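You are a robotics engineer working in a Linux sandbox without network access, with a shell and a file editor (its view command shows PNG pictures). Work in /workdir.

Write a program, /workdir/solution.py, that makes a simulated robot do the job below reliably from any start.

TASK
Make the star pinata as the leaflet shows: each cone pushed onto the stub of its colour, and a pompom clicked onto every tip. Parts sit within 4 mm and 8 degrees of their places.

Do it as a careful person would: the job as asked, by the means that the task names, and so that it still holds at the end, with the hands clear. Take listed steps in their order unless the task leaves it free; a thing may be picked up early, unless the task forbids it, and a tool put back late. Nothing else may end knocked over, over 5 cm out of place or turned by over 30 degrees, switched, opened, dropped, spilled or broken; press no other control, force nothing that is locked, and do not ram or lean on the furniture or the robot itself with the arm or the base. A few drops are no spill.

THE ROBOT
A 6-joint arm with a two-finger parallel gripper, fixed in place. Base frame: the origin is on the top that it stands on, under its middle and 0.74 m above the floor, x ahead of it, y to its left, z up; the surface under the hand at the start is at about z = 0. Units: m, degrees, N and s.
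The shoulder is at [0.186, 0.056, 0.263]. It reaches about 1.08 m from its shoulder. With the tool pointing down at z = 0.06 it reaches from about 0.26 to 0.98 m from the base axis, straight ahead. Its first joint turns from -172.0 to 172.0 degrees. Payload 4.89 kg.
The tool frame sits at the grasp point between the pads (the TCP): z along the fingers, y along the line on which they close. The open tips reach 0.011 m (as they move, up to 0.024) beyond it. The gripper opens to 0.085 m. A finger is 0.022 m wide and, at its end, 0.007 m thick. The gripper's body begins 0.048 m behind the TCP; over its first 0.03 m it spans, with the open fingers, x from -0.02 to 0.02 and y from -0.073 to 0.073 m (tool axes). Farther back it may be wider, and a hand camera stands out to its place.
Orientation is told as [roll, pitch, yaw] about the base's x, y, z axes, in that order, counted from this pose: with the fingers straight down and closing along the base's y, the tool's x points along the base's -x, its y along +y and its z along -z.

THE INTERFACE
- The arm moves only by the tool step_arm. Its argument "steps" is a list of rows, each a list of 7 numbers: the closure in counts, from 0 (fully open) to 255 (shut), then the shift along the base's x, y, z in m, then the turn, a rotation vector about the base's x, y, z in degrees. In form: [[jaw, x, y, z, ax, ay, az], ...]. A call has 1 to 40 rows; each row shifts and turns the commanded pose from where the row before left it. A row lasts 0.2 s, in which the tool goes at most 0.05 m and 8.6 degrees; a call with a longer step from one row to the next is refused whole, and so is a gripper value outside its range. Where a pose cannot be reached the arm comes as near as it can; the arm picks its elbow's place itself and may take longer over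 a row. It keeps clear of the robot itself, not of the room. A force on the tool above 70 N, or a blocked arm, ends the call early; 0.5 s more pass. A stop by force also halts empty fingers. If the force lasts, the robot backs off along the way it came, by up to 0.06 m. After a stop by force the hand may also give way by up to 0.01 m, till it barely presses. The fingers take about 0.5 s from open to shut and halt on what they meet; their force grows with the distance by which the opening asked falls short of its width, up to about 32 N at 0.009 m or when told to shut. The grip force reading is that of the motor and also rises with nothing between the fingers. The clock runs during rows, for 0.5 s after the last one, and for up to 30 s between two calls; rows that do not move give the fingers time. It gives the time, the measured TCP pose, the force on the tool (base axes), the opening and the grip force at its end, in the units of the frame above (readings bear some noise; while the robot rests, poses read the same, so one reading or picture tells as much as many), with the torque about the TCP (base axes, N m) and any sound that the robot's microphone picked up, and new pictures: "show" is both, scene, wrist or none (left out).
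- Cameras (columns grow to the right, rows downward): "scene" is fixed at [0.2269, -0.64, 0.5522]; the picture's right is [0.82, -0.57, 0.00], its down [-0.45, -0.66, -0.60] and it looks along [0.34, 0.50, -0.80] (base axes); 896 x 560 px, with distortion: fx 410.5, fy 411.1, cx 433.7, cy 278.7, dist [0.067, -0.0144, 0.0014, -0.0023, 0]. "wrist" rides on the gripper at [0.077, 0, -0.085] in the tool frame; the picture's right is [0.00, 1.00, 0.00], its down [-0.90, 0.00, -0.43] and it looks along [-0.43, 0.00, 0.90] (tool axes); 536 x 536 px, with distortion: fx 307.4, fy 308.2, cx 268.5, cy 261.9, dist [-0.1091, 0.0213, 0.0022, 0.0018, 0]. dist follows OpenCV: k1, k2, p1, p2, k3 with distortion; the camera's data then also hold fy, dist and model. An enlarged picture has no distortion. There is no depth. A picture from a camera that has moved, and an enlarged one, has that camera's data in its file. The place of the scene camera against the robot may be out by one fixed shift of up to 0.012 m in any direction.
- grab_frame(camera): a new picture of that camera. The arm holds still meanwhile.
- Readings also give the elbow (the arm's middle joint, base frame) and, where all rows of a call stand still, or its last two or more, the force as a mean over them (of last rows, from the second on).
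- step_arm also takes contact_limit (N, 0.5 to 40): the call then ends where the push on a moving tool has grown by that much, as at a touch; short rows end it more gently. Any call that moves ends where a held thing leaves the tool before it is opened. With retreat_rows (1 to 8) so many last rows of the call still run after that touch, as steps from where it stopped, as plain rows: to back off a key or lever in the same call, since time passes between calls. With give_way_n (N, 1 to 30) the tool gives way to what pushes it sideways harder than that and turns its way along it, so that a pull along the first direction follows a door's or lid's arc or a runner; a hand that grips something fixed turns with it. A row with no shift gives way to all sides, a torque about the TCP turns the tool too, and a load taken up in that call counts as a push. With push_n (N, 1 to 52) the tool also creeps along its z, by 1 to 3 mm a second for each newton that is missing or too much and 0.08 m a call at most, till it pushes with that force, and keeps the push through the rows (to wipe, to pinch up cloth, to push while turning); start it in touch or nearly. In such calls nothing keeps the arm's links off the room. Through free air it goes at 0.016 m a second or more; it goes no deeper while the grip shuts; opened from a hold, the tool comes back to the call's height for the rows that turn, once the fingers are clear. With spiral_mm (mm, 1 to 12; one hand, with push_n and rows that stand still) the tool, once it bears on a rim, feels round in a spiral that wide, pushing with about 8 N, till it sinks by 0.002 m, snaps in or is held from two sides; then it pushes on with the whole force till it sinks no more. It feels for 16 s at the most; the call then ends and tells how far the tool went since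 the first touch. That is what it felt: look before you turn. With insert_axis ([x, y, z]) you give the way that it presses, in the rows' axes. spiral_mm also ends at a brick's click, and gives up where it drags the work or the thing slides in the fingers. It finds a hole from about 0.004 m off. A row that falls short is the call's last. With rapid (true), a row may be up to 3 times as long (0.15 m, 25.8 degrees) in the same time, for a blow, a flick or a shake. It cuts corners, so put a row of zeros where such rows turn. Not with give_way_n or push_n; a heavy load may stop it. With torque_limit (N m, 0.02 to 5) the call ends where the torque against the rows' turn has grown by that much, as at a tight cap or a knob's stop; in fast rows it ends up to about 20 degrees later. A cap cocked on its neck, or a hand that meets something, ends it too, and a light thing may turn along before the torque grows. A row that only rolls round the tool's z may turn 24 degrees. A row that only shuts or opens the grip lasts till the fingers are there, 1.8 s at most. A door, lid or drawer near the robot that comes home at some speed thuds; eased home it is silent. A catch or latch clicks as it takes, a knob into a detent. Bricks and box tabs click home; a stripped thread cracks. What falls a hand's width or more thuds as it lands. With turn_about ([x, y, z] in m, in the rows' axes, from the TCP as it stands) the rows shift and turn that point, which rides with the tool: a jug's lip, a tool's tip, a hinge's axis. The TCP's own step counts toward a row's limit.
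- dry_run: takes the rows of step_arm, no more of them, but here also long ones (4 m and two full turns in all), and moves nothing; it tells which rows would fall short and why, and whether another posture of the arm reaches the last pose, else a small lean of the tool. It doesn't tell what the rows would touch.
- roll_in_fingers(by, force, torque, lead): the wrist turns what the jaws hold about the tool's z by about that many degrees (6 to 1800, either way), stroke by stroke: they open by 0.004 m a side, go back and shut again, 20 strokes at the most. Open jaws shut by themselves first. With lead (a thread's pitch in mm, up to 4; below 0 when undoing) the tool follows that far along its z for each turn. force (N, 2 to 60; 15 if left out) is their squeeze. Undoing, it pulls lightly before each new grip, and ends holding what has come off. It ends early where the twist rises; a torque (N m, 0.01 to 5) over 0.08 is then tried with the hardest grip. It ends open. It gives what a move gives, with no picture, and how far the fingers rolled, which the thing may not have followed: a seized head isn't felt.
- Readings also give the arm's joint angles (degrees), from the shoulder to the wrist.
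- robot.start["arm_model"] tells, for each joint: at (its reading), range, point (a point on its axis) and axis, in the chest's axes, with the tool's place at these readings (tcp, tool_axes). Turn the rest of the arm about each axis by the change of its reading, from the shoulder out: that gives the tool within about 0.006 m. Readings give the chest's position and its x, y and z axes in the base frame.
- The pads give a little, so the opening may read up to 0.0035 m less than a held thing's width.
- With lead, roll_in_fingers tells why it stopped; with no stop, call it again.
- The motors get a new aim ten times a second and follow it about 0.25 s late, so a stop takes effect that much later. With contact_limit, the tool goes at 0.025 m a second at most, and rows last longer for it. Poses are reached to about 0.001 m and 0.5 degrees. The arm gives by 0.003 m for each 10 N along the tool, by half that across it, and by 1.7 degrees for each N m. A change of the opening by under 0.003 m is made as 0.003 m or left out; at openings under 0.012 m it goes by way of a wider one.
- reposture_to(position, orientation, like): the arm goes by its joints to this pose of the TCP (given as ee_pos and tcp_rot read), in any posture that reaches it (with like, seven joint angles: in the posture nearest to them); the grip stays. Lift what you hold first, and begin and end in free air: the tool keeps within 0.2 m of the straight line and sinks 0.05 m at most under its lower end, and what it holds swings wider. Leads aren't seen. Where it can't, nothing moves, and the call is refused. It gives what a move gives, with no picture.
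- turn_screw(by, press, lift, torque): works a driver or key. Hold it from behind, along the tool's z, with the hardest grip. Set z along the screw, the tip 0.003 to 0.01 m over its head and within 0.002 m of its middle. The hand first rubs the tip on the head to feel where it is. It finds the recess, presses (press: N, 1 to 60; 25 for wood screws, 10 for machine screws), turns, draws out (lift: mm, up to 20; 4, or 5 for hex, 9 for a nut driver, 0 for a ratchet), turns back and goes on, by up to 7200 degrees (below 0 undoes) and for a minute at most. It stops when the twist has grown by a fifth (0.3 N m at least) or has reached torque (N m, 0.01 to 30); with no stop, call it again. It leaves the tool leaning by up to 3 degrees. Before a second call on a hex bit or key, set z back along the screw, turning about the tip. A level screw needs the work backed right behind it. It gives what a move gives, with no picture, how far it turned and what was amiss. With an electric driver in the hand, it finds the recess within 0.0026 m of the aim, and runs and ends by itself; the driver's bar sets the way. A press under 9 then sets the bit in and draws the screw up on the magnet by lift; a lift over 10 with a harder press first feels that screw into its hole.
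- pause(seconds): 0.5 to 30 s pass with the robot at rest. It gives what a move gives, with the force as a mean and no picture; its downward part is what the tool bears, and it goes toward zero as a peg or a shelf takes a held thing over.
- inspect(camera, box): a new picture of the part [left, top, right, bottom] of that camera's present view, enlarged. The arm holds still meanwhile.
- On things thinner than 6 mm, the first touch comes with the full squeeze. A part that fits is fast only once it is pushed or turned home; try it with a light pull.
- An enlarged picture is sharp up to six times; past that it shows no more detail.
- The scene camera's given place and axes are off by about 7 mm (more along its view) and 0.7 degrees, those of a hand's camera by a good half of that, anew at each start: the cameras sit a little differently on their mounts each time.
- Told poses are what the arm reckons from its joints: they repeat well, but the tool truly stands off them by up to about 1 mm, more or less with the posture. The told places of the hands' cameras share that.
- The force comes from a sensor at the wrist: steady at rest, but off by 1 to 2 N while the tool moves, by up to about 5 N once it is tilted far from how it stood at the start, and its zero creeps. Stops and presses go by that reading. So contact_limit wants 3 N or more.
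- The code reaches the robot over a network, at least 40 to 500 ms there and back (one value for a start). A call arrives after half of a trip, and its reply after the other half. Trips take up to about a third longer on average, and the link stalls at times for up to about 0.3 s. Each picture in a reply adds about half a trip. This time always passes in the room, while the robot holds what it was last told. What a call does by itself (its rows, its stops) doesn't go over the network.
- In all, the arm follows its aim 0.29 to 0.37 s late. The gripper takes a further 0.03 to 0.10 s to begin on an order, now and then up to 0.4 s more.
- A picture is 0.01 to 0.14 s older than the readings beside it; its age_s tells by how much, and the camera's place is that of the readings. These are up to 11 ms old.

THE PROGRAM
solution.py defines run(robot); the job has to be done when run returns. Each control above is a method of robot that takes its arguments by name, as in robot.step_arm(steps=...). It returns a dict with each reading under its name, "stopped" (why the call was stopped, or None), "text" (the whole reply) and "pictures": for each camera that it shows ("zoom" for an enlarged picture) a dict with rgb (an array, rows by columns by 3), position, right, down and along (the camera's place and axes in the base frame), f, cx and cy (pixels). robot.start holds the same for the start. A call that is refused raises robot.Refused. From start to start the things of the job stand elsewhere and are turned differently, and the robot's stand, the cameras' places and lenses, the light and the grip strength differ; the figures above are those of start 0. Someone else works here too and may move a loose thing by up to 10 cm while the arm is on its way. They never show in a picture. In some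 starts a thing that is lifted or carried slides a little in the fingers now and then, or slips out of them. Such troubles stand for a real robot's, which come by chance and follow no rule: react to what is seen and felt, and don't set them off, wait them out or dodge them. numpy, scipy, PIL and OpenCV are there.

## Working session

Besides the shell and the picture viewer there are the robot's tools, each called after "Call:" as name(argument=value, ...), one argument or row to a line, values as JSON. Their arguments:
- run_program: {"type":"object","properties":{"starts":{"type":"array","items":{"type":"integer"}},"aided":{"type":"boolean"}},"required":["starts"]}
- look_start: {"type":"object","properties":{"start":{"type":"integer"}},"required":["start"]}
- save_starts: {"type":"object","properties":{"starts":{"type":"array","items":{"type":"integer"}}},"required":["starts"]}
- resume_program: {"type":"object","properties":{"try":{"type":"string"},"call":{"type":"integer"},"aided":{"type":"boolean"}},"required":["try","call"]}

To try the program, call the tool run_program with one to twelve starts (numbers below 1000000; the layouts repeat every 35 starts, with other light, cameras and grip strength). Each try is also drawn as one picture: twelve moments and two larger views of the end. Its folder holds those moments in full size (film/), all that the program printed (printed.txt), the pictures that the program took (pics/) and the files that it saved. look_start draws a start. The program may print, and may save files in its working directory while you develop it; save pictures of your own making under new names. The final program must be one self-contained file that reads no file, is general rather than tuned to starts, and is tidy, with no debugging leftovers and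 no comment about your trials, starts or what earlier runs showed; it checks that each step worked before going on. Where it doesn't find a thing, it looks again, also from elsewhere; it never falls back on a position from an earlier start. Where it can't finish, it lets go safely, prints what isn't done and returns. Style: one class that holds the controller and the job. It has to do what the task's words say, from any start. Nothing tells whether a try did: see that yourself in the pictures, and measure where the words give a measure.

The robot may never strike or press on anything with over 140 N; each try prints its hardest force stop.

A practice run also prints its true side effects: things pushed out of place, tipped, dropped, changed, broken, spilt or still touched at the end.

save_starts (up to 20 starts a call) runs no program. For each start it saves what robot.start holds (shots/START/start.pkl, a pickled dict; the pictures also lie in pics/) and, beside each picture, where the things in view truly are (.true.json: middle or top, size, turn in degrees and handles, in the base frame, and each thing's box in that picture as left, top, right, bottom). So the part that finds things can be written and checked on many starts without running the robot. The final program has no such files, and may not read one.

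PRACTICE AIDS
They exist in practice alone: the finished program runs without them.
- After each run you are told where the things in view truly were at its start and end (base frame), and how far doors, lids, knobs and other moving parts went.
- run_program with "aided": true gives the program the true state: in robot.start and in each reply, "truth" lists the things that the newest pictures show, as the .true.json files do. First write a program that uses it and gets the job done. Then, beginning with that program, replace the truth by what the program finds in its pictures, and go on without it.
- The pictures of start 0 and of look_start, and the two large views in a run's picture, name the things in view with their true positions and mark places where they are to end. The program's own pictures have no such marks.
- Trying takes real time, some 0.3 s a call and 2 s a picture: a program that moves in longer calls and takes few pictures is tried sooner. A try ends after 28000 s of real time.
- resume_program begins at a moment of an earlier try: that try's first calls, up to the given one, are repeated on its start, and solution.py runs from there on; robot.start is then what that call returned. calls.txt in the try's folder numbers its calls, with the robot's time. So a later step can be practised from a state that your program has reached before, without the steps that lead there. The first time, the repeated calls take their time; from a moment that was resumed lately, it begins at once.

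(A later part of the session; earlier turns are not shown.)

```bash
cd /workdir && cat src/c_motion.py src/d_plan.py
```

```text
class Setback(Exception):
    """A step did not work out; it can be tried again."""


class Pinata:
    """The controller and the job."""

    def __init__(self, robot):
        self.robot, self.reading = robot, robot.start
        self.aim, self.opening = (self.tcp, self.axes), self.reading["gripper_width"]
        self.lens = robot.start["pictures"]["wrist"]
        self.mount, self.table = np.zeros(6), 130 * TABLE_TINT
        self.ball = self.leaflet = self.held = self.target = None
        self.loose, self.ground, self.fitted, self.clicked, self.calibrated = [], [], set(), set(), False
        self.overshoot, self.setbacks, self.sounds = 0.006, 0, ""
        self.random = np.random.default_rng(0)

    # ------------------------------------------------------------------ the room

    def obstacles(self, skip=None, without=None):
        return kit_spheres(self.ball, self.fitted, [part for part in self.loose if part is not without], skip)

    def clearance(self, q, opening, obstacles, load=None):
        """The least gap between the robot and the room for joint angles (n, 6); NaN counts as a clash.

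        The fingers have to work close to things: they get an allowance, and count as clear of the table
        unless they all but touch it."""
        q = np.atleast_2d(q)
        gaps = np.full(len(q), -1.0)
        hand = hand_spheres(opening)
        fingers = np.flatnonzero(hand[:, 2] > -0.042)
        carried = np.zeros((0, 4)) if load is None else load
        hand = np.vstack([hand, carried])
        valid = np.flatnonzero(~np.isnan(q).any(1))
        for chunk in np.array_split(valid, len(valid) // 200 + 1):
            if not len(chunk):
                continue
            side, elbow, wrist, link, tcp, axes = arm_frames(q[chunk])
            bend = wrist + WRIST_SIDE * side
            arm = [(SHOULDER + 0.14 * side, 0.08), (elbow + 0.13 * side, 0.075), (elbow + 0.02 * side, 0.07)]
            arm += [(SHOULDER + 0.138 * side + t * (elbow - SHOULDER), 0.062) for t in (0.2, 0.4, 0.6, 0.8)]
            arm += [(elbow + 0.007 * side + t * (wrist - elbow), 0.05) for t in np.linspace(0.2, 0.9, 7)]
            outer = len(arm) - 3
            arm += [(wrist + t * side, 0.049) for t in (-0.018, 0.02, 0.06)]
            arm += [(bend + t * link, 0.048) for t in (-0.022, 0.01, 0.05)]
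            arm += [(tcp - t * axes[..., 2], 0.047) for t in (0.264, 0.235, 0.2, 0.17)]
            points = np.concatenate([np.stack([p for p, _ in arm], 1),
                                     tcp[:, None] + hand[:, :3] @ axes.transpose(0, 2, 1)], 1)
            radii = np.concatenate([[r for _, r in arm], hand[:, 3]])
            squares = ((points ** 2).sum(-1)[..., None] + (obstacles[:, :3] ** 2).sum(-1)
                       - 2 * points @ obstacles[:, :3].T)
            gap = (np.sqrt(np.maximum(squares, 0)) - obstacles[:, 3]).min(-1)
            low = len(arm) + fingers
            gap[:, low] += 0.008
            paper = leaflet_distance(self.leaflet, points)
            paper[:, 0], paper[:, 3:7] = 1.0, paper[:, 3:7] + 0.025
            gap = np.minimum(gap, paper) - radii
            height = points[..., 2] - radii
            height[:, low] = np.where(height[:, low] > 0.0005, 1.0, height[:, low] - 0.0005)
            height[:, len(radii) - len(carried):] = 1.0
            gap = np.minimum(gap, height)
            pole = np.linalg.norm(points[..., :2] - POLE, axis=-1) - 0.045 - radii
            gap = np.minimum(gap, pole + 0.005)
            far = points[:, outer:]
            column = np.maximum(np.linalg.norm(far[..., :2] - SHOULDER[:2], axis=-1) - 0.087, far[..., 2] - 0.345)
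            pedestal = np.maximum(np.linalg.norm(far[..., :2], axis=-1) - 0.125, far[..., 2] - 0.08)
            own = np.minimum.reduce([box_distance(far - PLATE_MIDDLE, PLATE_HALF), column, pedestal])
            inner = np.linalg.norm(far[:, 3:, None] - points[:, None, :7], axis=-1) - radii[:7] - 0.007
            own[:, 3:] = np.minimum(own[:, 3:], inner.min(-1))
            forearm = np.linalg.norm(points[:, len(arm):, None] - points[:, None, 7:14], axis=-1) - radii[7:14]
            own[:, len(arm) - outer:] = np.minimum(own[:, len(arm) - outer:], forearm.min(-1))
            gap[:, outer:] = np.minimum(gap[:, outer:], own - radii[outer:])
            gaps[chunk] = gap.min(1)
        return gaps

    # ------------------------------------------------------------------ moving

    @property
    def tcp(self):
        return np.array(self.reading["ee_pos"], float)

    @property
    def axes(self):
        return Rotation.from_euler("xyz", self.reading["tcp_rot"], degrees=True).as_matrix() @ TOOL_DOWN

    @property
    def joints(self):
        return np.delete(np.array(self.reading["joint angles"], float), 2)

    def load(self):
        """Spheres in the tool frame that cover what the fingers hold."""
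        return None if self.held is None else part_spheres(self.held.kind, self.held.base, self.held.axis)

    def send(self, rows, **options):
        """Runs rows of (shift, turn). Returns whether all of them ran to their end."""
        jaw = int(np.clip(round(255 * (1 - self.opening / FULL_OPENING)), 0, 255))
        for first in range(0, len(rows), 40):
            batch = np.array(rows[first:first + 40], float)
            self.reading = self.robot.step_arm(steps=[[jaw, *row] for row in batch.tolist()], **options)
            self.sounds += str(self.reading.get("heard", ""))
            for row in batch:
                self.aim = (self.aim[0] + row[:3], Rotation.from_rotvec(row[3:], degrees=True).as_matrix() @ self.aim[1])
            if self.reading["stopped"] or any(words in self.reading["text"] for words in CUT_SHORT):
                self.aim = (self.tcp, self.axes)
                return False
        return True

    @staticmethod
    def rows_through(poses, pace, swing):
        """Rows that lead through tool poses, at most pace (m) and swing (degrees) a row."""
        rows = []
        for (p0, r0), (p1, r1) in zip(poses, poses[1:]):
            shift, twist = p1 - p0, turn_between(r0, r1)
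            count = int(max(1, np.ceil(np.linalg.norm(shift) / pace), np.ceil(np.linalg.norm(twist) / swing)))
            rows += [np.concatenate([shift, twist]) / count] * count
        return rows

    def glide(self, tcp, axes=None, pace=0.015, **options):
        """Moves the tool along a straight line."""
        goal = (np.asarray(tcp, float), self.aim[1] if axes is None else axes)
        return self.send(self.rows_through([self.aim, goal], pace, 6.0), **options)

    def settle(self, tcp, axes):
        """Moves along a straight line, then takes out what the joints' friction leaves of the way."""
        arrived = self.glide(tcp, axes)
        for _ in range(4):
            if not arrived or np.linalg.norm(tcp - self.tcp) < 0.0004:
                break
            arrived = self.glide(self.aim[0] + 0.8 * (tcp - self.tcp))
        if not arrived:
            raise Setback("the hand was stopped on its way in")

    def set_fingers(self, opening):
        self.opening = opening
        self.send([np.zeros(6)])

    def rest(self):
        """Lets the arm come to rest. Returns the force on the tool."""
        self.reading = self.robot.pause(seconds=0.5)
        self.sounds += str(self.reading.get("heard", ""))
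        return np.array(self.reading["wrist_force"], float)

    @staticmethod
    def between(q0, q1, spacing=1.5):
        weights = np.array([1.0, 1.0, 0.8, 0.5, 0.5, 0.2])
        count = int(np.ceil(np.linalg.norm((q1 - q0) * weights) / spacing))
        return np.linspace(q0, q1, max(count, 1) + 1)

    def find_path(self, start, goal, opening, load, margin=0.025):
        """Joint waypoints that keep the margin from the room, but for what the two ends lack of it."""
        obstacles = self.obstacles()
        ends = np.array([start, goal])
        end_gaps = self.clearance(ends, opening, obstacles, load)
        end_places = arm_frames(ends)[4]

        def free(q0, q1):
            q = self.between(q0, q1)
            places = arm_frames(q)[4]
            away = np.linalg.norm(places[:, None] - end_places, axis=-1)
            needed = np.minimum(margin, (end_gaps - 0.003 + 0.15 * away).min(1))
            floor = np.minimum(0.07, (end_places[:, 2] - 0.003 + 0.1 * away).min(1))
            return bool((places[:, 2] >= floor).all()
                        and (self.clearance(q[::4], opening, obstacles, load) >= needed[::4]).all()
                        and (self.clearance(q, opening, obstacles, load) >= needed).all())

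        if free(start, goal):
            return [start, goal]
        trees = [[(start, None)], [(goal, None)]]
        for tree in trees:
            _, _, _, _, tcp, axes = arm_frames(tree[0][0])
            for rise in (0.05, 0.1, 0.16, 0.24):
                for back in (0.0, 0.06):
                    q = joint_angles(tcp + rise * UP - back * axes[:, 2], axes)
                    if not np.isnan(q).any() and free(tree[0][0], q):
                        tree.append((q, 0))
        pairs = sorted(((i, j) for i in range(len(trees[0])) for j in range(len(trees[1]))), key=sum)
        link = next(((i, j) for i, j in pairs if free(trees[0][i][0], trees[1][j][0])), None)
        low, high = np.maximum(ends.min(0) - 45, JOINT_MIN), np.minimum(ends.max(0) + 45, JOINT_MAX)
        for _ in range(1200):
            if link:
                break
            q = self.random.uniform(low, high)
            if not -80 < q[1] + q[2] - q[3] < 80 or self.clearance(q, opening, obstacles, load)[0] < margin:
                continue
            joined = []
            for tree in trees:
                nearest = np.argsort([np.abs(node - q)[:5].sum() for node, _ in tree])[:3]
                parent = next((int(i) for i in nearest if free(tree[i][0], q)), None)
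                if parent is not None:
                    tree.append((q, parent))
                    joined.append(len(tree) - 1)
            link = joined if len(joined) == 2 else None
        if not link:
            return None
        halves = []
        for tree, index in zip(trees, link):
            halves.append([])
            while index is not None:
                halves[-1].append(tree[index][0])
                index = tree[index][1]
        path = halves[0][::-1] + halves[1]
        for _ in range(25):
            if len(path) < 3:
                break
            i, j = sorted(self.random.choice(len(path) - 1, 2, replace=False))
            a, b = (path[k] + self.random.random() * (path[k + 1] - path[k]) for k in (i, j))
            if free(a, b):
                path = path[:i + 1] + [a, b] + path[j + 1:]
        kept = [0]
        while kept[-1] < len(path) - 1:
            kept.append(next((j for j in range(len(path) - 1, kept[-1] + 1, -1) if free(path[kept[-1]], path[j])),
                             kept[-1] + 1))
        return [path[k] for k in kept]

    def travel(self, tcp, axes):
        """Takes the tool to a pose round all known obstacles."""
        goal = joint_angles(tcp, axes)
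        if np.isnan(goal).any():
            raise Setback("a pose is out of reach")
        opening, load = max(self.opening, self.reading["gripper_width"]), self.load()
        path = (self.find_path(self.joints, goal, opening, load)
                or self.find_path(self.joints, goal, opening, load, margin=0.01))
        if path is None:
            raise Setback("there is no free way for the arm")
        self.aim = (self.tcp, self.axes)
        poses = [self.aim]
        for q0, q1 in zip(path, path[1:]):
            q = self.between(q0, q1, spacing=0.25)
            _, _, _, _, places, frames = arm_frames(q)
            pace = np.interp(self.clearance(q[::4], opening, self.obstacles(), load), [0.01, 0.08], [0.014, 0.04])
            pace = np.repeat(pace, 4)[:len(q) - 1]
            swing = np.degrees(Rotation.from_matrix(frames[1:] @ frames[:-1].transpose(0, 2, 1)).magnitude())
            cost = np.maximum.reduce([np.linalg.norm(np.diff(places, axis=0), axis=1) / pace, swing / 7.0,
                                      np.abs(np.diff(q, axis=0)).max(1) / 8.0])
            total = np.concatenate([[0.0], np.cumsum(cost)])
            marks = np.linspace(0, total[-1], int(np.ceil(total[-1])) + 1)[1:]
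            for t in np.interp(marks, total, np.linspace(0, 1, len(q))):
                poses.append(tuple(arm_frames(q0 + t * (q1 - q0))[4:]))
        if not self.send(self.rows_through(poses + [(tcp, axes)], 0.048, 8.4)):
            raise Setback("the arm was stopped on its way")

    # ------------------------------------------------------------------ choosing poses

    def ways(self, held, base, axis, moves, obstacles):
        """Tool poses that bring something in the tool frame to a place, with their least clearance over some moves.

        A move is a shift along the axis, a shift back along the fingers, and the opening."""
        tcp, axes = poses_for(held, base, axis)
        gaps = np.ones(len(tcp))
        for out, back, opening in moves:
            open_ways = gaps > 0
            q = joint_angles(tcp + out * axis - back * axes[..., 2], axes)[open_ways]
            gaps[open_ways] = np.minimum(gaps[open_ways], self.clearance(q, opening, obstacles))
        return Record(tcp=tcp, axes=axes, gaps=gaps)

    def ways_to_pick(self, held, part, obstacles):
        grip = GRIPS[part.kind]
        moves = [(0, 0, grip.width)] + [(0, back, grip.open) for back in (0, 0.03, 0.06)]
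        return self.ways(held, part.base, part.axis, moves, obstacles)

    def ways_to_fit(self, held, stub, ball, fitted, loose):
        grip, seat = GRIPS[held.kind], seat_of(ball, held.kind, stub)
        moves = [(-seat.depth, back, grip.open) for back in (0, 0.04)] + [(out, 0, grip.width) for out in (0.005, 0.03)]
        return self.ways(held, seat.end, seat.axis, moves, kit_spheres(ball, fitted, loose, skip=stub))

    def ways_to_click(self, stub, top, axis, obstacles):
        """Tool poses in which the shut fingers touch the top of a pompom, with room to press or tap it."""
        if stub == "pink":
            return self.ways(FINGER_TIPS, top, axis, [(out, 0, 0.0) for out in (-0.005, 0.03)], obstacles)
        moves = [(out, 0, 0.0) for out in (TAP_SWING, 0.03, -0.03)]
        sides = [self.ways(back, top, axis, moves, obstacles) for back in FINGER_BACKS]
        return Record(**{key: np.concatenate([vars(side)[key] for side in sides]) for key in ("tcp", "axes", "gaps")})

    def best_way(self, ways, least=0.006):
        """The pose with room to spare, an upright hand and little travel; after setbacks, not always the same."""
        if ways.gaps.max() < least:
            raise Setback("there is no room for the hand")
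        q = np.nan_to_num(joint_angles(ways.tcp, ways.axes))
        merit = (np.minimum(ways.gaps, 0.035) - 0.02 * ways.axes[:, 2, 2] - 1e-5 * np.abs(q - self.joints).sum(1)
                 + self.random.normal(0, 0.002 * min(self.setbacks, 3), len(q)))
        best = np.argmax(np.where(ways.gaps >= least, merit, -np.inf))
        return ways.tcp[best], ways.axes[best]

    def steps_left(self):
        """The leaflet's steps, each without what is done."""
        left = [[(kind, stub) for kind, stub in step
                 if (kind, stub) not in self.fitted or (kind == "pompom" and stub not in self.clicked)] for step in STEPS]
        return [step for step in left if step]

    def room_round(self, ball, enough, hopeless=0.0):
        """The least clearance that the hand would have in the work that is left, were the ball at this place.

        It is not told beyond what is enough, nor worked out further once it is hopeless."""
        whole = {entry for step in STEPS for entry in step}
        arms = {("cone", stub) for stub in STUB_BEARING}
        left = [entry for step in self.steps_left() for entry in step]
        tips = [star_part(ball, kind, stub) for kind, stub in left if kind == "pompom"]
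        needs = [[partial(self.ways_to_click, tip.stub, tip.base + POMPOM_LENGTH * tip.axis, tip.axis,
                          kit_spheres(ball, whole, [], skip=tip.stub))] for tip in tips]
        needs += [[partial(self.ways_to_fit, holding(kind, lean), stub, ball, whole if kind == "pompom" else arms, [])
                   for lean in GRIPS[kind].leans[:3]] for kind, stub in left[::-1]]
        needs += [[partial(self.ways_to_pick, holding(part.kind, lean), part, kit_spheres(ball, arms, []))
                   for lean in GRIPS[part.kind].leans[:5]]
                  for part in self.loose if np.linalg.norm(part.spot - ball.centre[:2]) < 0.2]
        least = enough
        for options in needs:
            room = -1.0
            for ways in options:
                room = max(room, ways().gaps.max()) if room < least else room
            least = min(least, room)
            if least <= max(hopeless, 0.0):
                break
        return least
```

```bash
cd /workdir && cat src/e_look.py src/z_debug.py
```

```text
    # ------------------------------------------------------------------ looking

    def picture(self, point=None, radius=0.0):
        """A view through the wrist camera, enlarged round a point if one is given."""
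        self.rest()
        lens, size = self.lens, self.lens["rgb"].shape[0]
        matrix = np.array([[lens["f"], 0, lens["cx"]], [0, lens["fy"], lens["cy"]], [0, 0, 1]], float)
        distortion = np.array(lens["dist"], float)
        if point is None:
            shot = self.robot.grab_frame(camera="wrist")["pictures"]["wrist"]
            f = 0.92 * lens["f"]
            straight = np.array([[f, 0, lens["cx"]], [0, f, lens["cy"]], [0, 0, 1]], float)
            rgb = cv2.undistort(shot["rgb"], matrix, distortion, None, straight)
            blind = grow(cv2.undistort(np.full((size, size), 255, np.uint8), matrix, distortion, None, straight) < 255, 1)
        else:
            up, right, ahead = (self.axes.T @ (point - self.tcp) - CAMERA_PLACE) @ turn("y", -CAMERA_TILT)
            local = np.array([[right, -up, max(ahead, 0.02)]])
            pixel = cv2.projectPoints(local, np.zeros(3), np.zeros(3), matrix, distortion)[0].ravel()
            half = int(np.clip(radius * lens["f"] / local[0, 2], size / 12 + 1, size / 2 - 1))
            x, y = (int(value) for value in np.clip(pixel, half, size - half))
            shot = self.robot.inspect(camera="wrist", box=[x - half, y - half, x + half, y + half])["pictures"]["zoom"]
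            f, rgb = shot["f"], shot["rgb"]
            blind = np.zeros(rgb.shape[:2], bool)
        view = remounted(Record(rgb=rgb, f=f, centre=np.array([shot["cx"], shot["cy"]]), tool=(self.tcp, self.axes),
                                told=(np.array(shot["position"], float),
                                      np.column_stack([shot["right"], shot["down"], shot["along"]]))), self.mount)
        view.hand = blind | hidden_by_hand(view, self.reading["gripper_width"], 0.004 if point is None else 0.0015)
        view.blind = view.hand | (grow(silhouette(view, self.held_piece()), 0.02 * f) if self.held else False)
        view.table = table_colour(rgb, view.blind, self.table)
        if point is None:
            self.table = view.table
        smooth = cv2.GaussianBlur(rgb.astype(np.float32), (0, 0), 0.7)
        view.masks, view.hue = colour_masks(smooth, view.table)
        view.tone = np.sqrt(smooth)
        return view

    def go_and_look(self, point, distance, bearings=(0,), tilts=(0,), rolls=range(0, 360, 20)):
        """Brings the camera to a distance from a point, seen from one of the bearings and tilts from the vertical."""
        b, t, r = (grid.ravel() for grid in np.meshgrid(bearings, tilts, rolls))
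        axes = turn("z", b) @ turn("y", t) @ turn("z", r - b) @ turn("y", CAMERA_TILT - 10) @ TOOL_DOWN
        tcp = point + distance * direction(b, 90 - t) - axes @ CAMERA_PLACE
        q = joint_angles(tcp, axes)
        gaps = self.clearance(q, self.opening, self.obstacles(), self.load())
        if gaps.max() < 0.02:
            return False
        cost = np.abs(np.nan_to_num(q) - self.joints).sum(1) + 20 * t + self.random.normal(0, 15 * self.setbacks, len(q))
        best = np.argmin(np.where(gaps >= 0.02, cost, np.inf))
        try:
            self.travel(tcp[best], axes[best])
        except Setback:
            return False
        return True

    def look_down_on(self, point, distance):
        """Brings the camera over a point, or as nearly over it as the arm can."""
        for farther, tilts in ((0.0, (0,)), (0.0, (10, 20, 30)), (0.12, (0, 15, 30, 45))):
            if self.go_and_look(point, distance + farther, range(0, 360, 45) if any(tilts) else (0,), tilts):
                return
        raise Setback("the camera cannot get a view")

    def furniture(self):
        """The pieces that are no part of the kit."""
        return [piece("plate", None, PLATE_MIDDLE, np.eye(3))] + (plain(leaflet_pieces(self.leaflet)) if self.leaflet else [])

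    def surroundings(self):
        """All that may hide a loose part."""
        return self.furniture() + (plain(ball_pieces(self.ball, self.fitted)) if self.ball else [])

    def wanted(self):
        """The (kind, colour) of each part that is still to be fitted."""
        return [(kind, PART_COLOUR.get(kind, stub)) for step in STEPS for kind, stub in step
                if (kind, stub) not in self.fitted]

    def missing(self):
        """The (kind, colour) of each wanted part whose place is not known."""
        return list((Counter(self.wanted()) - Counter((part.kind, part.colour) for part in self.loose)).elements())

    def inland(self, spots):
        """How far spots lie within the part of the table that things have been seen to stand on."""
        if not self.ground:
            return np.full(len(spots), -np.inf)
        hull = cv2.convexHull(1000 * np.array(self.ground, np.float32))
        return np.array([cv2.pointPolygonTest(hull, 1000 * spot[:2], True) for spot in spots]) / 1000

    def take_stock(self, view):
        """Brings the list of loose parts up to date with a picture."""
        others = self.surroundings()
        hidden = view.blind | np.any([silhouette(view, solid) for solid in others], 0)
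        self.loose = [part for part in self.loose if not gone(view, part, hidden)]
        for part in find_parts(view, sorted(set(self.wanted())), others):
            if part.posture != "upright" and self.inland([part.spot])[0] < -0.1:
                continue
            part.range, part.time = np.linalg.norm(part.base - view.eye), self.reading["time"]
            same = [old for old in self.loose if np.linalg.norm(old.spot - part.spot)
                    < 0.85 * (RESTING[old.kind][1] + RESTING[part.kind][1])]
            if not same or part.score - part.range > max(old.score - old.range for old in same) - 0.1:
                self.loose = [old for old in self.loose if not any(old is other for other in same)] + [part]

    def survey(self, enough):
        """Looks the table over from high up, beginning near what is known, until enough() says so."""
        spots = [SHOULDER * (1, 1, 0) + radius * direction(bearing + 7 * self.setbacks)
                 for radius, spacing in ((0.35, 50), (0.8, 25)) for bearing in range(-150, 151, spacing)]
        views = []
        while spots and not (views and enough(views)):
            known = [part.base for part in self.loose] + [thing.centre for thing in [self.ball] if thing]
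            middle = np.mean(known or [self.tcp], 0)
            spot = spots.pop(int(np.argmin([np.linalg.norm(spot - middle) for spot in spots])))
            if self.go_and_look(spot, 0.62, range(0, 360, 45), (0, 12, 24)):
                views.append(self.picture())
                self.ball = self.ball or find_ball(views[-1], self.fitted, self.furniture())
                self.take_stock(views[-1])
        return views

    def find_room(self):
        """Finds the ball, the leaflet and the parts."""
        def all_found(views):
            return (len(views) >= 5 and self.ball and not self.missing()
                    and find_leaflet(views, self.ball, self.surroundings()))

        self.glide(self.tcp + max(0.0, 0.42 - self.tcp[2]) * UP, pace=0.03)
        views = self.survey(all_found)
        leaflet = self.ball and find_leaflet(views, self.ball, self.surroundings())
        if not leaflet:
            raise Setback("the ball or the leaflet is not to be seen")
        for side in (-50, 50):
            if self.go_and_look(leaflet.foot + turn("z", leaflet.bearing) @ (0, 0.07, 0.13), 0.5,
                                leaflet.bearing - 90 + np.array([0.4, 0.7, 1, 1.5]) * side, (25, 35, 45)):
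                views.append(self.picture())
        self.leaflet = find_leaflet(views[-2:], self.ball, self.surroundings()) or leaflet
        corners = self.leaflet.foot + [(-0.2, 0, 0), (0.2, 0, 0), (0, 0.15, 0)] @ turn("z", self.leaflet.bearing).T
        self.ground = [point[:2] for point in (*corners, *(self.ball.centre + 0.053 * direction(range(0, 360, 30))))]
        self.ground += [part.spot + step[:2] for part in self.loose for step in 0.02 * direction(range(0, 360, 90))]

    def calibrate(self):
        """Learns from pictures of the ball how the camera sits on its mount."""
        self.look_at_ball()
        views, facing = [], bearing_of(self.ball.centre - SHOULDER)
        for distance, bearing, tilt, roll in ((0.25, 0, 0, 80), (0.5, 0, 0, 80), (0.5, 0, 0, -80), (0.25, 0, 0, -80),
                                              (0.27, 120, 35, 0), (0.27, -120, 35, 0), (0.45, 180, 25, 0)):
            spread = np.array([0, 20, -20, 40, -40])
            if self.go_and_look(self.ball.centre, distance, facing + bearing + spread, (tilt, tilt + 8),
                                facing + roll + spread):
                views.append(self.picture(self.ball.centre, 0.1))
        if len(views) < 4:
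            raise Setback("the ball cannot be seen from enough sides")
        mount, ball, _ = fit_mount(views, self.ball, self.furniture())
        if min(refit_ball([remounted(view, mount)], ball, self.fitted, [], (0.0015,))[1] for view in views) < 0.5:
            raise Setback("the pictures of the ball disagree")
        self.mount, self.ball, self.calibrated = mount, ball, True

    def look_at_ball(self):
        """Measures the ball from above, and the loose parts round it."""
        for _ in range(3):
            if not self.ball:
                self.survey(lambda views: self.ball)
            if not self.ball:
                break
            self.look_down_on(self.ball.centre, 0.44)
            view, former = self.picture(), self.ball
            self.ball = find_ball(view, self.fitted, self.furniture())
            if self.ball and np.linalg.norm(self.ball.centre - former.centre) < 0.04:
                close = self.picture(self.ball.centre, 0.19 if self.fitted else 0.1)
                self.ball, _ = refit_ball([close], self.ball, self.fitted, self.furniture(), (0.004, 0.002, 0.0015))
                self.take_stock(view)
                return close
        raise Setback("the ball is not to be seen")



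# ---- development layer
import pickle, time, traceback
np.set_printoptions(suppress=True,precision=4,linewidth=170)
LOG=open('log.txt','w'); ME=[None]; COUNT=[0]
def log(*a):
    print('[%.0f]'%ME[0].reading['time'],*a,file=LOG,flush=True)
def mm(v): return (np.asarray(v)*1000).round(1).tolist()
def draw(v,pieces):
    im=v.rgb[:,:,::-1].copy(); im[v.blind]=im[v.blind]//2+30
    for s in pieces: cv2.drawContours(im,cv2.findContours(silhouette(v,s),cv2.RETR_LIST,cv2.CHAIN_APPROX_NONE)[0],-1,(255,255,0),1)
    return im
def snap(tag,v,pieces): cv2.imwrite('v%03d_%s.jpg'%(v.n,tag),draw(v,pieces),[1,80])
_picture=Pinata.picture
def picture(s,*a,**k):
    v=_picture(s,*a,**k); COUNT[0]+=1; v.n=COUNT[0]
    d={k:x for k,x in vars(v).items() if k not in('masks','hue','tone','hand')}; d['blind']=np.packbits(v.blind); d['rgb']=cv2.imencode('.jpg',v.rgb,[1,97,cv2.IMWRITE_JPEG_SAMPLING_FACTOR,cv2.IMWRITE_JPEG_SAMPLING_FACTOR_444])[1]; d['truth']=s.robot.truth
    d['state']=dict(ball=s.ball and vars(s.ball),leaflet=s.leaflet and vars(s.leaflet),fitted=set(s.fitted),held=s.held and vars(s.held),mount=s.mount,loose=[vars(p) for p in s.loose],width=s.reading['gripper_width'])
    pickle.dump(d,open('v%03d.pkl'%v.n,'wb')); return v
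Pinata.picture=picture
_send=Pinata.send
def send(s,rows,**o):
    ok=_send(s,rows,**o)
    if not ok: log('CUT',s.reading['stopped'],[l for l in s.reading['text'].split('\n') if not l.startswith(('ee_','tcp_','wrist_t','joint','elbow','chest','time'))][:6])
    TR.append((s.tcp,np.array(s.reading['wrist_force'])))
    if s.reading.get('heard'): log('heard',s.reading['heard'])
    return ok
Pinata.send=send
_setback=Setback.__init__
def setback(e,*a): _setback(e,*a); log('SETBACK',*a,[f.name+':%d'%f.lineno for f in traceback.extract_stack()[-5:-1]])
Setback.__init__=setback
_init=Pinata.__init__
class Proxy:
    def __init__(p,r): p.r=r; p.n=0; p.truth=None; p.start=r.start; p.Refused=r.Refused
    def __getattr__(p,k):
        def f(**a):
            r=getattr(p.r,k)(**a); p.n+=1; p.truth=r.get('truth'); return r
        return f
def init(s,robot):
    import os
    res=robot.start['time']>0 and pickle.load(open('/workdir/tmp/resume.pkl','rb'))
    if res: robot.start['pictures']={'wrist':res['lens']}; robot.start={**res['reading'],**robot.start}
    _init(s,Proxy(robot)); ME[0]=s
    if res: s.robot.n=res.pop('n'); COUNT[0]=res.pop('count'); res.pop('reading'); res.pop('aim',0); vars(s).update(res)
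_advance=Pinata.advance
def advance(s):
    d={k:v for k,v in vars(s).items() if k!='robot'}; d['n']=s.robot.n; d['count']=COUNT[0]; d['reading']={k:v for k,v in s.reading.items() if k!='pictures'}
    pickle.dump(d,open('s%04d.pkl'%s.robot.n,'wb')); log('---- call',s.robot.n,'fitted',len(s.fitted),'clicked',len(s.clicked)); return _advance(s)
Pinata.advance=advance
Pinata.__init__=init
def wrap(name,before=None,after=None):
    f=getattr(Pinata,name)
    def g(s,*a,**k):
        if before: log(name,before(s,*a,**k))
        r=f(s,*a,**k)
        if after: log(name,'->',after(s,r,*a,**k))
        return r
    setattr(Pinata,name,g)
_fit_piece=fit_piece
def fit_piece(views,solid,pivot,others,spread,reaches):
    r,share=_fit_piece(views,solid,pivot,others,spread,reaches); l=solid.axes.T@(pivot-solid.origin)
    log('  fit_piece',solid.colour,[v.n for v in views],'shift',mm(r.origin+r.axes@l-pivot),'tilt %.1f share %.2f'%(angle_between(r.axes[:,2],solid.axes[:,2]),share))
    for v in views: snap('piece',v,[r])
    return r,share
_centre=centre_pompom
def centre_pompom(v,solid,reach):
    r,c=_centre(v,solid,reach); log('  rings',v.n,mm((r.origin-solid.origin)@frame_along(r.axes[:,2],v.tool[1][:,1])[:,:2]),'%.2f'%c); snap('piece',v,[r]); return r,c
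_refit=refit
def refit(views,part,others,reaches):
    r,share=_refit(views,part,others,reaches)
    if len(reaches)==4: log('  refit',views[0].n,mm(r.spot-part.spot),'share %.2f'%share); snap('part',views[0],[part_piece(r)])
    return r,share
wrap('find_room',after=lambda s,r:('leaflet',s.leaflet.foot[:2].round(3),round(s.leaflet.bearing),len(s.loose),s.missing()))
wrap('calibrate',after=lambda s,r:(mm(s.mount[:3]),s.mount[3:].round(2)))
wrap('look_at_ball',after=lambda s,r:(r.n,mm(s.ball.centre[:2]),round(float(s.ball.bearing)%360,1),snap('ball',r,ball_pieces(s.ball,s.fitted)) or len(s.loose)))
wrap('pick',before=lambda s,p,h:(p.kind,p.colour,p.posture,mm(p.spot),h.lean),after=lambda s,r,p,h:(s.reading['gripper_width'],s.reading['grip_force']))
wrap('fit',before=lambda s,stub:(s.held.kind,stub)); wrap('set_down',before=lambda s,*a:a); wrap('survey',before=lambda s,e:s.missing()[:3])
wrap('click',before=lambda s,stub:(stub,s.overshoot)); wrap('move_ball',before=lambda s:'',after=lambda s,r:(r,mm(s.ball.centre[:2]),round(s.ball.bearing%360)))
_rest=Pinata.rest; TR=[]
def rest(s): F=_rest(s); TR[:]=[(s.tcp,F)]; return F
Pinata.rest=rest
_slide=Pinata.slide_on
def slide_on(s,tcp,axes,seat,limit,pat):
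    TR.clear(); d=_slide(s,tcp,axes,seat,limit,pat); F0=TR[0][1]
    A=level_frame(seat.axis); log('  slide %.1f/%.1f'%(d*1e3,seat.depth*1e3),'end(h,v)',mm((s.tcp-tcp)@A[:,:2]),' '.join('%.0f(%.1f,%.1f):%.1f(%.1f,%.1f)'%(*(1e3*(p-tcp)@A*(1,1,-1))[[2,0,1]],*((F-F0)@A)[[2,0,1]]) for p,F in TR if np.linalg.norm(F-F0)>1.0)); return d
Pinata.slide_on=slide_on
_check=Pinata.check_star
def check_star(s,v):
    f=set(s.fitted); _check(s,v)
    if f!=s.fitted: log('STRUCK OFF',f-s.fitted)
Pinata.check_star=check_star
_run=run
def run(robot):
    t=time.process_time(); open('t0.txt','w').write(str(time.time()))
    try: _run(robot)
    finally:
        s=ME[0]; L=open('log.txt').read(); print('fitted',len(s.fitted),'clicked',len(s.clicked),'setbacks',L.count('SETBACK'),'pics',COUNT[0],'cpu %.0f'%(time.process_time()-t))
```

```bash
cd /workdir && cat src/f_job.py
```

```text
    # ------------------------------------------------------------------ handling

    def held_piece(self):
        tcp, axes = self.tcp, self.axes
        return piece(self.held.kind, self.held.colour, tcp + axes @ self.held.base,
                     frame_along(axes @ self.held.axis, SLANT))

    def fingers_hold(self, kind):
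        return -0.004 < self.reading["gripper_width"] - GRIPS[kind].width < 0.003

    def pick(self, part, held):
        """Takes a loose part off the table."""
        grip, (length, radius, _) = GRIPS[part.kind], RESTING[part.kind]
        tcp, axes = self.best_way(self.ways_to_pick(held, part, self.obstacles(without=part)))
        self.opening = grip.open
        self.travel(tcp - 0.06 * axes[:, 2], axes)
        view = self.picture(part.base + 0.4 * length * part.axis, max(0.6 * length, radius) + 0.015)
        seen, share = refit([view], part, self.surroundings(), (0.008, 0.004, 0.002, 0.0015))
        self.loose = [other for other in self.loose if other is not part]
        if share < 0.45 or np.linalg.norm(seen.spot - part.spot) > 0.012:
            raise Setback(f"the {part.kind} is not where it was")
        self.loose.append(Record(**{**vars(part), **vars(seen)}))
        tcp = tcp + seen.base - part.base
        self.glide(tcp - 0.06 * axes[:, 2], axes)
        try:
            self.settle(tcp, axes)
            self.set_fingers(grip.shut)
            if not self.fingers_hold(part.kind):
                raise Setback(f"the fingers have missed the {part.kind}")
        except Setback:
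            self.let_go(grip.open)
            raise
        self.loose.pop()
        self.held = Record(kind=part.kind, colour=part.colour, lean=held.lean, tries=0, axis=self.axes.T @ seen.axis,
                           base=self.axes.T @ (seen.base - self.tcp) * (1, 0, 1))
        self.glide(self.aim[0] + 0.02 * UP)
        self.measure_held()

    def let_go(self, opening):
        """Opens the fingers and draws them back."""
        self.held = None
        self.set_fingers(opening)
        self.glide(self.aim[0] - 0.04 * self.aim[1][:, 2], pace=0.008)

    def measure_held(self):
        """Sees how the part lies in the fingers."""
        held, (length, radius, _) = self.held, RESTING[self.held.kind]
        solid = self.held_piece()
        view = self.picture(solid.origin + 0.5 * length * solid.axes[:, 2], max(0.35 * length, radius) + 0.008)
        view.blind = view.hand
        if held.kind == "pompom":
            solid, clearness = centre_pompom(view, solid, 0.005)
            seen = clearness > 0.13
        else:
            solid, share = fit_piece([view], solid, solid.origin + min(0.014, length / 2) * solid.axes[:, 2], [],
                                     (0.003, 0.0005, 6.0 if held.kind == "cone" else 0.3), (0.005, 0.0025, 0.0012))
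            seen = share > 0.4
        if not seen:
            held.tries = HELD_TRIES
            raise Setback(f"the {held.kind} does not lie in the fingers as it should")
        held.base, held.axis = self.axes.T @ (solid.origin - self.tcp), self.axes.T @ solid.axes[:, 2]

    def free_spots(self, near, room):
        """Points of the table that have room round them, the nearest to a point first."""
        spots = near * (1, 1, 0) + np.pad(np.mgrid[-0.3:0.31:0.02, -0.3:0.31:0.02].reshape(2, -1).T, ((0, 0), (0, 1)))
        spots = spots[(self.inland(spots) > room - 0.008) & (leaflet_distance(self.leaflet, spots) > room)]
        return spots[np.argsort(np.linalg.norm(spots - near * (1, 1, 0), axis=1))]

    def set_down(self, stub=None):
        """Stands the held part on a free spot; given a stub, on one where it can be gripped the way that stub needs."""
        held, obstacles = self.held, self.obstacles()
        grips = [holding(held.kind, lean) for lean in GRIPS[held.kind].leans[:4]] if stub else []
        grips = [grip for grip in grips if self.ways_to_fit(grip, stub, self.ball, self.fitted, self.loose).gaps.max() > 0.006]
        for spot in self.free_spots(self.tcp, 0.04)[::2]:
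            part = resting(held.kind, held.colour, spot, "upright" if held.lean < 65 else "lying")
            if (np.linalg.norm(obstacles[:, :2] - spot[:2], axis=1) - obstacles[:, 3]).min() < 0.05:
                continue
            ways = self.ways_to_pick(held, part, obstacles)
            if ways.gaps.max() > 0.008 and (not grips or any(self.ways_to_pick(grip, part, obstacles).gaps.max() > 0.012
                                                             for grip in grips)):
                break
        else:
            raise Setback(f"there is no spot to set the {held.kind} down")
        tcp, axes = self.best_way(ways)
        self.travel(tcp + 0.03 * UP, axes)
        self.glide(tcp - 0.001 * UP, axes, pace=0.002, contact_limit=4.0)
        self.let_go(GRIPS[held.kind].open)
        part.score, part.range, part.time = 0.0, 1.0, 0.0
        self.loose.append(part)

    def sight_poses(self, tcp, axes, seat):
        """Two places near the pose of fitting from which the camera sees a seat from either side."""
        out, side, bearing = (grid.reshape(-1, 1) for grid in np.meshgrid(
            (0.02, 0.04, 0.06, 0.09), (0.04, 0.06, 0.08, 0.1), np.arange(0, 360, 20)))
        places = tcp + out * seat.axis + side * direction(bearing[:, 0]) @ level_frame(seat.axis).T
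        spheres = np.vstack([hand_spheres(self.reading["gripper_width"]), self.load()])
        fine = np.all([in_sight((seat.end - depth * seat.axis - places) @ axes, seat.radius, spheres)
                       for depth in (0.0, 0.015)], 0)
        q = joint_angles(places, np.broadcast_to(axes, (len(places), 3, 3)))
        fine[fine] = self.clearance(q[fine], self.opening, self.obstacles(), self.load()) > 0.008
        places = places[fine]
        lines = places + axes @ CAMERA_PLACE - seat.end
        slant = np.degrees(np.arccos(unit(lines) @ seat.axis))
        single = np.minimum(slant, 28) - 100 * np.linalg.norm(lines, axis=1)
        apart = np.degrees(np.arccos(np.clip(unit(lines) @ unit(lines).T, -1, 1)))
        if not len(places) or apart.max() < 15:
            raise Setback("the camera cannot get a view")
        pair = np.argmax(np.where(apart >= 15, np.minimum(apart, 50) + single + single[:, None], -np.inf))
        return sorted(places[list(divmod(pair, len(places)))], key=lambda place: np.linalg.norm(place - self.tcp))

    def measure_seat(self, stub, tcp, axes):
        """The end and the axis of the stub or pin that the held part goes onto, seen with the hand turned as it
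        will be then, so that the camera's errors are the same for both."""
        seat, views = seat_of(self.ball, self.held.kind, stub), []
        for place in self.sight_poses(tcp, axes, seat):
            self.travel(place, axes)
            views.append(self.picture(seat.end - 0.01 * seat.axis, 0.036))
        others = [solid for solid in ball_pieces(self.ball, self.fitted) if solid.colour != stub]
        solid, share = fit_piece(views, seat.piece, seat.end, plain(others),
                                 (0.004, 0.003, 3.0 if self.held.kind == "pompom" else 0.7), (0.007, 0.004, 0.002, 0.001))
        seat.axis = solid.axes[:, 2]
        seat.end, expected = solid.origin + seat.length * seat.axis, seat.end
        if share < 0.5 or np.linalg.norm(seat.end - expected) > 0.012:
            raise Setback("the ball is not where it was")
        return seat

    def slide_on(self, tcp, axes, seat, limit, patience):
        """Pushes the held part on from the pose in which it meets its seat, and gives way to the side where it rubs.

        It eases off when the push passes the limit (N), as often as its patience lasts. Returns how deep it went."""
        self.settle(tcp + 0.003 * seat.axis, axes)
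        zero, line, depth, push = self.rest(), tcp, -0.003, 0.0
        while depth < seat.depth + 0.002 and patience > 0 and "snap" not in self.sounds:
            stride = -0.0004 if push > limit else 0.001 if depth < 0.004 or push > 1 else 0.0018
            shift = 0.6 * across(line - self.tcp, seat.axis) - stride * seat.axis
            if not self.send([np.append(shift, np.zeros(3))] + 3 * [np.zeros(6)]):
                break
            force = np.array(self.reading["wrist_force"]) - zero
            depth, push, rub = (tcp - self.tcp) @ seat.axis, force @ seat.axis, across(force, seat.axis)
            line = line + unit(rub) * np.clip(0.0004 * (np.linalg.norm(rub) - 0.5), 0.0, 0.0007)
            if push > limit:
                patience = 0 if depth > seat.depth - 0.002 else patience - 1
        return depth

    def fit(self, stub):
        """Puts the held part on the ball."""
        held = self.held
        held.tries += 1
        tcp, axes = self.best_way(self.ways_to_fit(held, stub, self.ball, self.fitted, self.loose))
        seat = self.measure_seat(stub, tcp, axes)
        self.measure_held()
        if angle_between(axes @ held.axis, seat.axis) > 5:
            raise Setback(f"the {held.kind} has turned in the fingers")
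        tcp = seat.end - axes @ held.base
        self.travel(tcp + 0.025 * seat.axis, axes)
        self.sounds = ""
        offsets = [np.zeros(3)] + list(0.0014 * direction(np.arange(30, 360, 60)) @ level_frame(seat.axis).T)
        for offset in offsets if held.kind == "pompom" else offsets[:1]:
            depth = self.slide_on(tcp + offset, axes, seat, 4.0 if stub == "pink" else 2.2,
                                  2 if held.kind == "pompom" else 5)
            if depth > seat.depth - 0.004:
                self.fitted.add((held.kind, stub))
                self.clicked |= {stub} if "snap" in self.sounds else set()
                return self.let_go(GRIPS[held.kind].open)
            self.glide(self.aim[0] + (depth + 0.005) * seat.axis, pace=0.003)
        self.glide(self.aim[0] + 0.02 * seat.axis)
        raise Setback(f"the {held.kind} does not go on")

    def click(self, stub):
        """Clicks home a pompom that sits on its pin."""
        pompom = star_part(self.ball, "pompom", stub)
        axis = pompom.axis
        tcp, axes = self.best_way(self.ways_to_click(stub, pompom.base + POMPOM_LENGTH * axis, axis,
                                                     self.obstacles(skip=stub)), least=0.003)
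        self.opening, self.sounds = 0.0, ""
        if stub == "pink":
            self.travel(tcp + 0.03 * axis, axes)
            self.settle(tcp + 0.005 * axis, axes)
            zero = self.rest()
            for _ in range(25):
                self.glide(self.aim[0] - 0.001 * axis)
                if (self.rest() - zero) @ axis > 46 or "snap" in self.sounds:
                    break
            self.glide(tcp + 0.03 * axis, axes)
        else:
            start = tcp + (TAP_SWING - self.overshoot) * axis
            self.travel(start, axes)
            self.settle(start, axes)
            self.send([np.append(way * TAP_STROKE * axis, np.zeros(3)) for way in (-1, 1, 0)], rapid=True)
        if "snap" not in self.sounds:
            self.overshoot = min(self.overshoot + 0.003, 0.022)
            raise Setback("the pompom has not clicked")
        self.clicked.add(stub)

    def move_ball(self):
        """Takes the ball by its top stub to the nearest place where there is room to work all round it."""
        ball, best = self.ball, (self.room_round(self.ball, 0.014), None)
        spots = np.array([part.spot for part in self.loose] + [(9.0, 9.0)])
        needed = np.array([0.112 if part.kind == "cone" else 0.095 for part in self.loose] + [0.0])
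        goals = [Record(centre=spot + BALL_HEIGHT * UP, bearing=ball.bearing + twist)
                 for spot in [ball.centre * (1, 1, 0), *self.free_spots(ball.centre, 0.053)[:220]]
                 for twist in (0, -10, 10, -20, 20)
                 if (np.linalg.norm(spots - spot[:2], axis=1) > needed).all()
                 and (np.linalg.norm(spots - (spot + ball.centre)[:2] / 2, axis=1) > needed - 0.012).all()]
        for goal in goals:
            room = self.room_round(goal, 0.014, best[0])
            if room > best[0] + 0.002:
                best = (room, goal)
            if room >= 0.014:
                break
        goal = best[1]
        if goal is None:
            return False
        grip, moves = GRIPS["ball"], [(0, back, GRIPS["ball"].open) for back in (0, 0.05)]
        for lean in grip.leans:
            ways, ends = (self.ways(holding("ball", lean), place.centre + COLLAR_TOP * UP, UP, moves,
                                    kit_spheres(place, self.fitted, self.loose, skip="pink")) for place in (ball, goal))
            shift = -round((goal.bearing - ball.bearing) / 10)
            swing = joint_angles(ways.tcp, ways.axes) - np.roll(joint_angles(ends.tcp, ends.axes), shift, 0)
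            ways.gaps = np.where(np.abs(swing).max(1) < 90, np.minimum(ways.gaps, np.roll(ends.gaps, shift)), -1.0)
            if ways.gaps.max() > 0.004:
                break
        tcp, axes = self.best_way(ways, least=0.002)
        twist = turn("z", goal.bearing - ball.bearing)
        end = goal.centre + twist @ (tcp - ball.centre)
        self.opening = grip.open
        self.travel(tcp - 0.06 * axes[:, 2], axes)
        seen, share = refit_ball([self.picture(ball.centre + COLLAR_TOP * UP, 0.07)], ball, self.fitted, [], (0.006, 0.003))
        if share < 0.4 or np.linalg.norm(seen.centre - ball.centre) > 0.006:
            raise Setback("the ball is not where it was")
        try:
            self.settle(tcp, axes)
            self.set_fingers(grip.shut)
            if not (self.fingers_hold("ball") and self.glide(tcp + 0.005 * UP, pace=0.002)
                    and self.glide(end + 0.005 * UP, twist @ axes, pace=0.006)):
                raise Setback("the ball did not come along")
            self.glide(end, twist @ axes, pace=0.0015)
            self.ball = goal
        finally:
            self.let_go(grip.open)
        return True

    # ------------------------------------------------------------------ the job

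    def check_star(self, view):
        """Strikes off the parts that a picture of the ball shows not to be on it."""
        pieces = {entry: part_piece(star_part(self.ball, *entry)) for entry in self.fitted}
        covered = {("rosette", "pink"), ("cone", "pink")} if ("cone", "pink") in self.fitted else set()
        for (kind, stub), solid in pieces.items():
            nearer = [other for other in pieces.values() if distance_to(view, other) < distance_to(view, solid)]
            hidden = sum((silhouette(view, other) for other in nearer), view.blind.astype(np.uint8)) > 0
            body = (silhouette(view, solid) > 0)
            shown = body & ~hidden
            if ((kind, stub) not in covered and shown.sum() > 0.3 * body.sum() > 0
                    and view.masks[solid.colour][shown].mean() < GONE_BELOW[kind]):
                self.fitted.discard((kind, stub))
                self.clicked -= {stub} if kind == "pompom" else set()

    def choose(self, step):
        """The stub of a step, the loose part and the grip that leave the most room to pick and to fit."""
        kind, options = step[0][0], []
        for rank, lean in enumerate(GRIPS[kind].leans):
            held, picks = holding(kind, lean), {}
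            for _, stub in step:
                room = self.ways_to_fit(held, stub, self.ball, self.fitted, self.loose).gaps.max()
                for index, part in enumerate(self.loose):
                    if (part.kind, part.colour) == (kind, PART_COLOUR.get(kind, stub)):
                        if index not in picks:
                            picks[index] = self.ways_to_pick(held, part, self.obstacles(without=part)).gaps.max()
                        if picks[index] >= 0.006:
                            merit = min(room, picks[index], 0.016) - 0.002 * rank if room >= 0.006 else picks[index] - 9
                            options.append((merit + 0.01 * part.score / 10, stub, part, held))
            if options and max(option[0] for option in options) > 0.014 - 0.002 * rank:
                break
        if not options:
            raise Setback(f"no {kind} can be reached")
        return max(options, key=lambda option: option[0])[1:]

    def advance(self):
        """Does the next thing that is to be done. Returns whether there was any."""
        if not self.leaflet:
            self.find_room()
        if not self.calibrated:
            self.calibrate()
        if self.held and not self.fingers_hold(self.held.kind):
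            self.held = None
        if self.held and self.held.tries >= HELD_TRIES:
            self.set_down()
        self.check_star(self.look_at_ball())
        steps = self.steps_left()
        if not steps:
            return False
        unclicked = [stub for kind, stub in steps[0] if (kind, stub) in self.fitted]
        if self.held:
            stubs = [stub for kind, stub in steps[0] if (kind, stub) not in self.fitted
                     and (kind, PART_COLOUR.get(kind, stub)) == (self.held.kind, self.held.colour)]
            self.fit(self.target) if self.target in stubs else self.set_down()
        elif unclicked:
            self.click(unclicked[0])
        elif not (("rosette", "pink") not in self.fitted and self.room_round(self.ball, 0.009) < 0.009 and self.move_ball()):
            self.fetch(steps[0])
        return True

    def fetch(self, step):
        """Finds a part of a step, picks it up and fits it."""
        needed = {(kind, PART_COLOUR.get(kind, stub)) for kind, stub in step}
        if not needed & {(part.kind, part.colour) for part in self.loose} or self.setbacks > 2:
            self.survey(lambda views: not needed & set(self.missing()))
        stub, part, held = self.choose(step)
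        if part.range > 0.5 or part.time < self.reading["time"] - 15:
            self.look_down_on(part.base, 0.36)
            self.take_stock(self.picture())
            stub, part, held = self.choose(step)
        self.pick(part, held)
        self.target = stub
        if self.ways_to_fit(self.held, stub, self.ball, self.fitted, self.loose).gaps.max() < 0.006:
            self.set_down(stub)
        else:
            self.fit(stub)

    def make(self):
        """Works through the leaflet, trying again after setbacks as long as there is progress."""
        most, reason = 0, "it took too many tries"
        for _ in range(120):
            try:
                if not self.advance():
                    return
            except Setback as setback:
                self.setbacks, reason = self.setbacks + 1, setback
            if len(self.fitted) + len(self.clicked) > most:
                most, self.setbacks = len(self.fitted) + len(self.clicked), 0
            if self.setbacks > 9:
                break
        if self.held:
            try:
                self.set_down()
            except Setback:
                self.glide(self.tcp * (1, 1, 0), pace=0.004, contact_limit=4.0)
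                self.let_go(FULL_OPENING)
        print(f"Not finished, as {reason}. Not done:",
              ", ".join(f"{kind} on {stub}" for step in self.steps_left() for kind, stub in step))


def run(robot):
    Pinata(robot).make()
```

```bash
cd /workdir && cat tmp/t_pin2.py; cat tmp/fake.py; cat tmp/sb.sh; cat tmp/ed.py; cat build.sh; ls runs | tail -12; df -h /workdir | tail -1; du -sh runs
```

```text
__name__='x'; exec(open('tmp/t_pin.py').read())
for run in sorted(glob.glob(sys.argv[1])):
  print(run[-8:],end=': ')
  for _,stub,V,nxt in cases([run]):
    s=V[0].s; seat=seat_of(s.ball,'pompom',stub); others=plain([q for q in ball_pieces(s.ball,s.fitted) if q.colour!=stub]); A=level_frame(seat.axis)
    r,sh=fit_piece(V,seat.piece,seat.end,others,(0.004,0.003,3.0),(0.007,0.004,0.002,0.001)); tip=r.origin+CONE_LENGTH*r.axes[:,2]; T=[]
    for v in V:
        q,sh1=fit_piece([v],r,tip,others,(0.004,0.0003,0.3),(0.003,0.002,0.001)); T.append(q.origin+CONE_LENGTH*q.axes[:,2])
    d=[unit(t-v.eye) for t,v in zip(T,V)]; n=unit(np.cross(*d)); ax=V[0].tool[1]; n*=np.sign(n@ax[:,0]+0.3*n@ax[:,1]); b=(V[1].eye-V[0].eye)@ax
    print('%s %.1f (%.2f)'%(stub[:3],(T[1]-T[0])@n*1e3*np.sign(b[1]),sh),end=' | ')
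  print([round(x,2) for x in s.mount*[1e3,1e3,1e3,1,1,1]])
exec(open('tmp/dev.py').read())
exec(''.join(open(f'src/{n}.py').read() for n in('a_head','b_vision','c_motion','d_plan','e_look','f_job')))
def fake(st,LF):
    s=Pinata(Record(start=pickle.load(open(f'shots/{st}/start.pkl','rb')))); t=L[st][0]; s.ball=ball_at([*t['centre'][:2],t['yaw']]); s.leaflet=LF and Record(**LF[st])
    s.loose=[resting(q['name'].split()[1],{'gold':'yellow'}.get(q['name'].split()[0],q['name'].split()[0]),q['centre'],'upright') for q in L[st][1:]]; return s
#!/bin/bash
# setbacks of runs
for r in "$@"; do echo "== $r"; grep "SETBACK\|STRUCK\|CUT\|move_ball ->" $r/log.txt | sed "s/'g:[0-9]*', //g; s/'advance:[0-9]*', //g; s/'make:[0-9]*', //; s/SETBACK //; s/'wrist_force.*grip_force: [0-9.]*', //" | cut -c1-150; done
def sub(fn,a,b):
    fn='/workdir/src/'+fn+'.py'; s=open(fn).read(); assert s.count(a)==1,(fn,a,s.count(a)); open(fn,'w').write(s.replace(a,b))
def between(fn,a,b,new):
    fn='/workdir/src/'+fn+'.py'; s=open(fn).read(); assert s.count(a)==1,(fn,a,s.count(a)); i=s.index(a); j=s.index(b,i+len(a)) if b else len(s); open(fn,'w').write(s[:i]+new+s[j:])
#!/bin/bash
# ./build.sh [extra files...]
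cd /workdir; cat src/a_head.py src/b_vision.py src/c_motion.py src/d_plan.py src/e_look.py src/f_job.py "$@" > solution.py; python -m py_compile solution.py && wc -l solution.py
020_start33
020_start5
020_start9
021_start21
022_start21
023_start21
024_start0
024_start1
024_start2
024_start3
024_start4
024_start6
/dev/vda        252G  3.2G   78G   4% /
1.7G	runs
```

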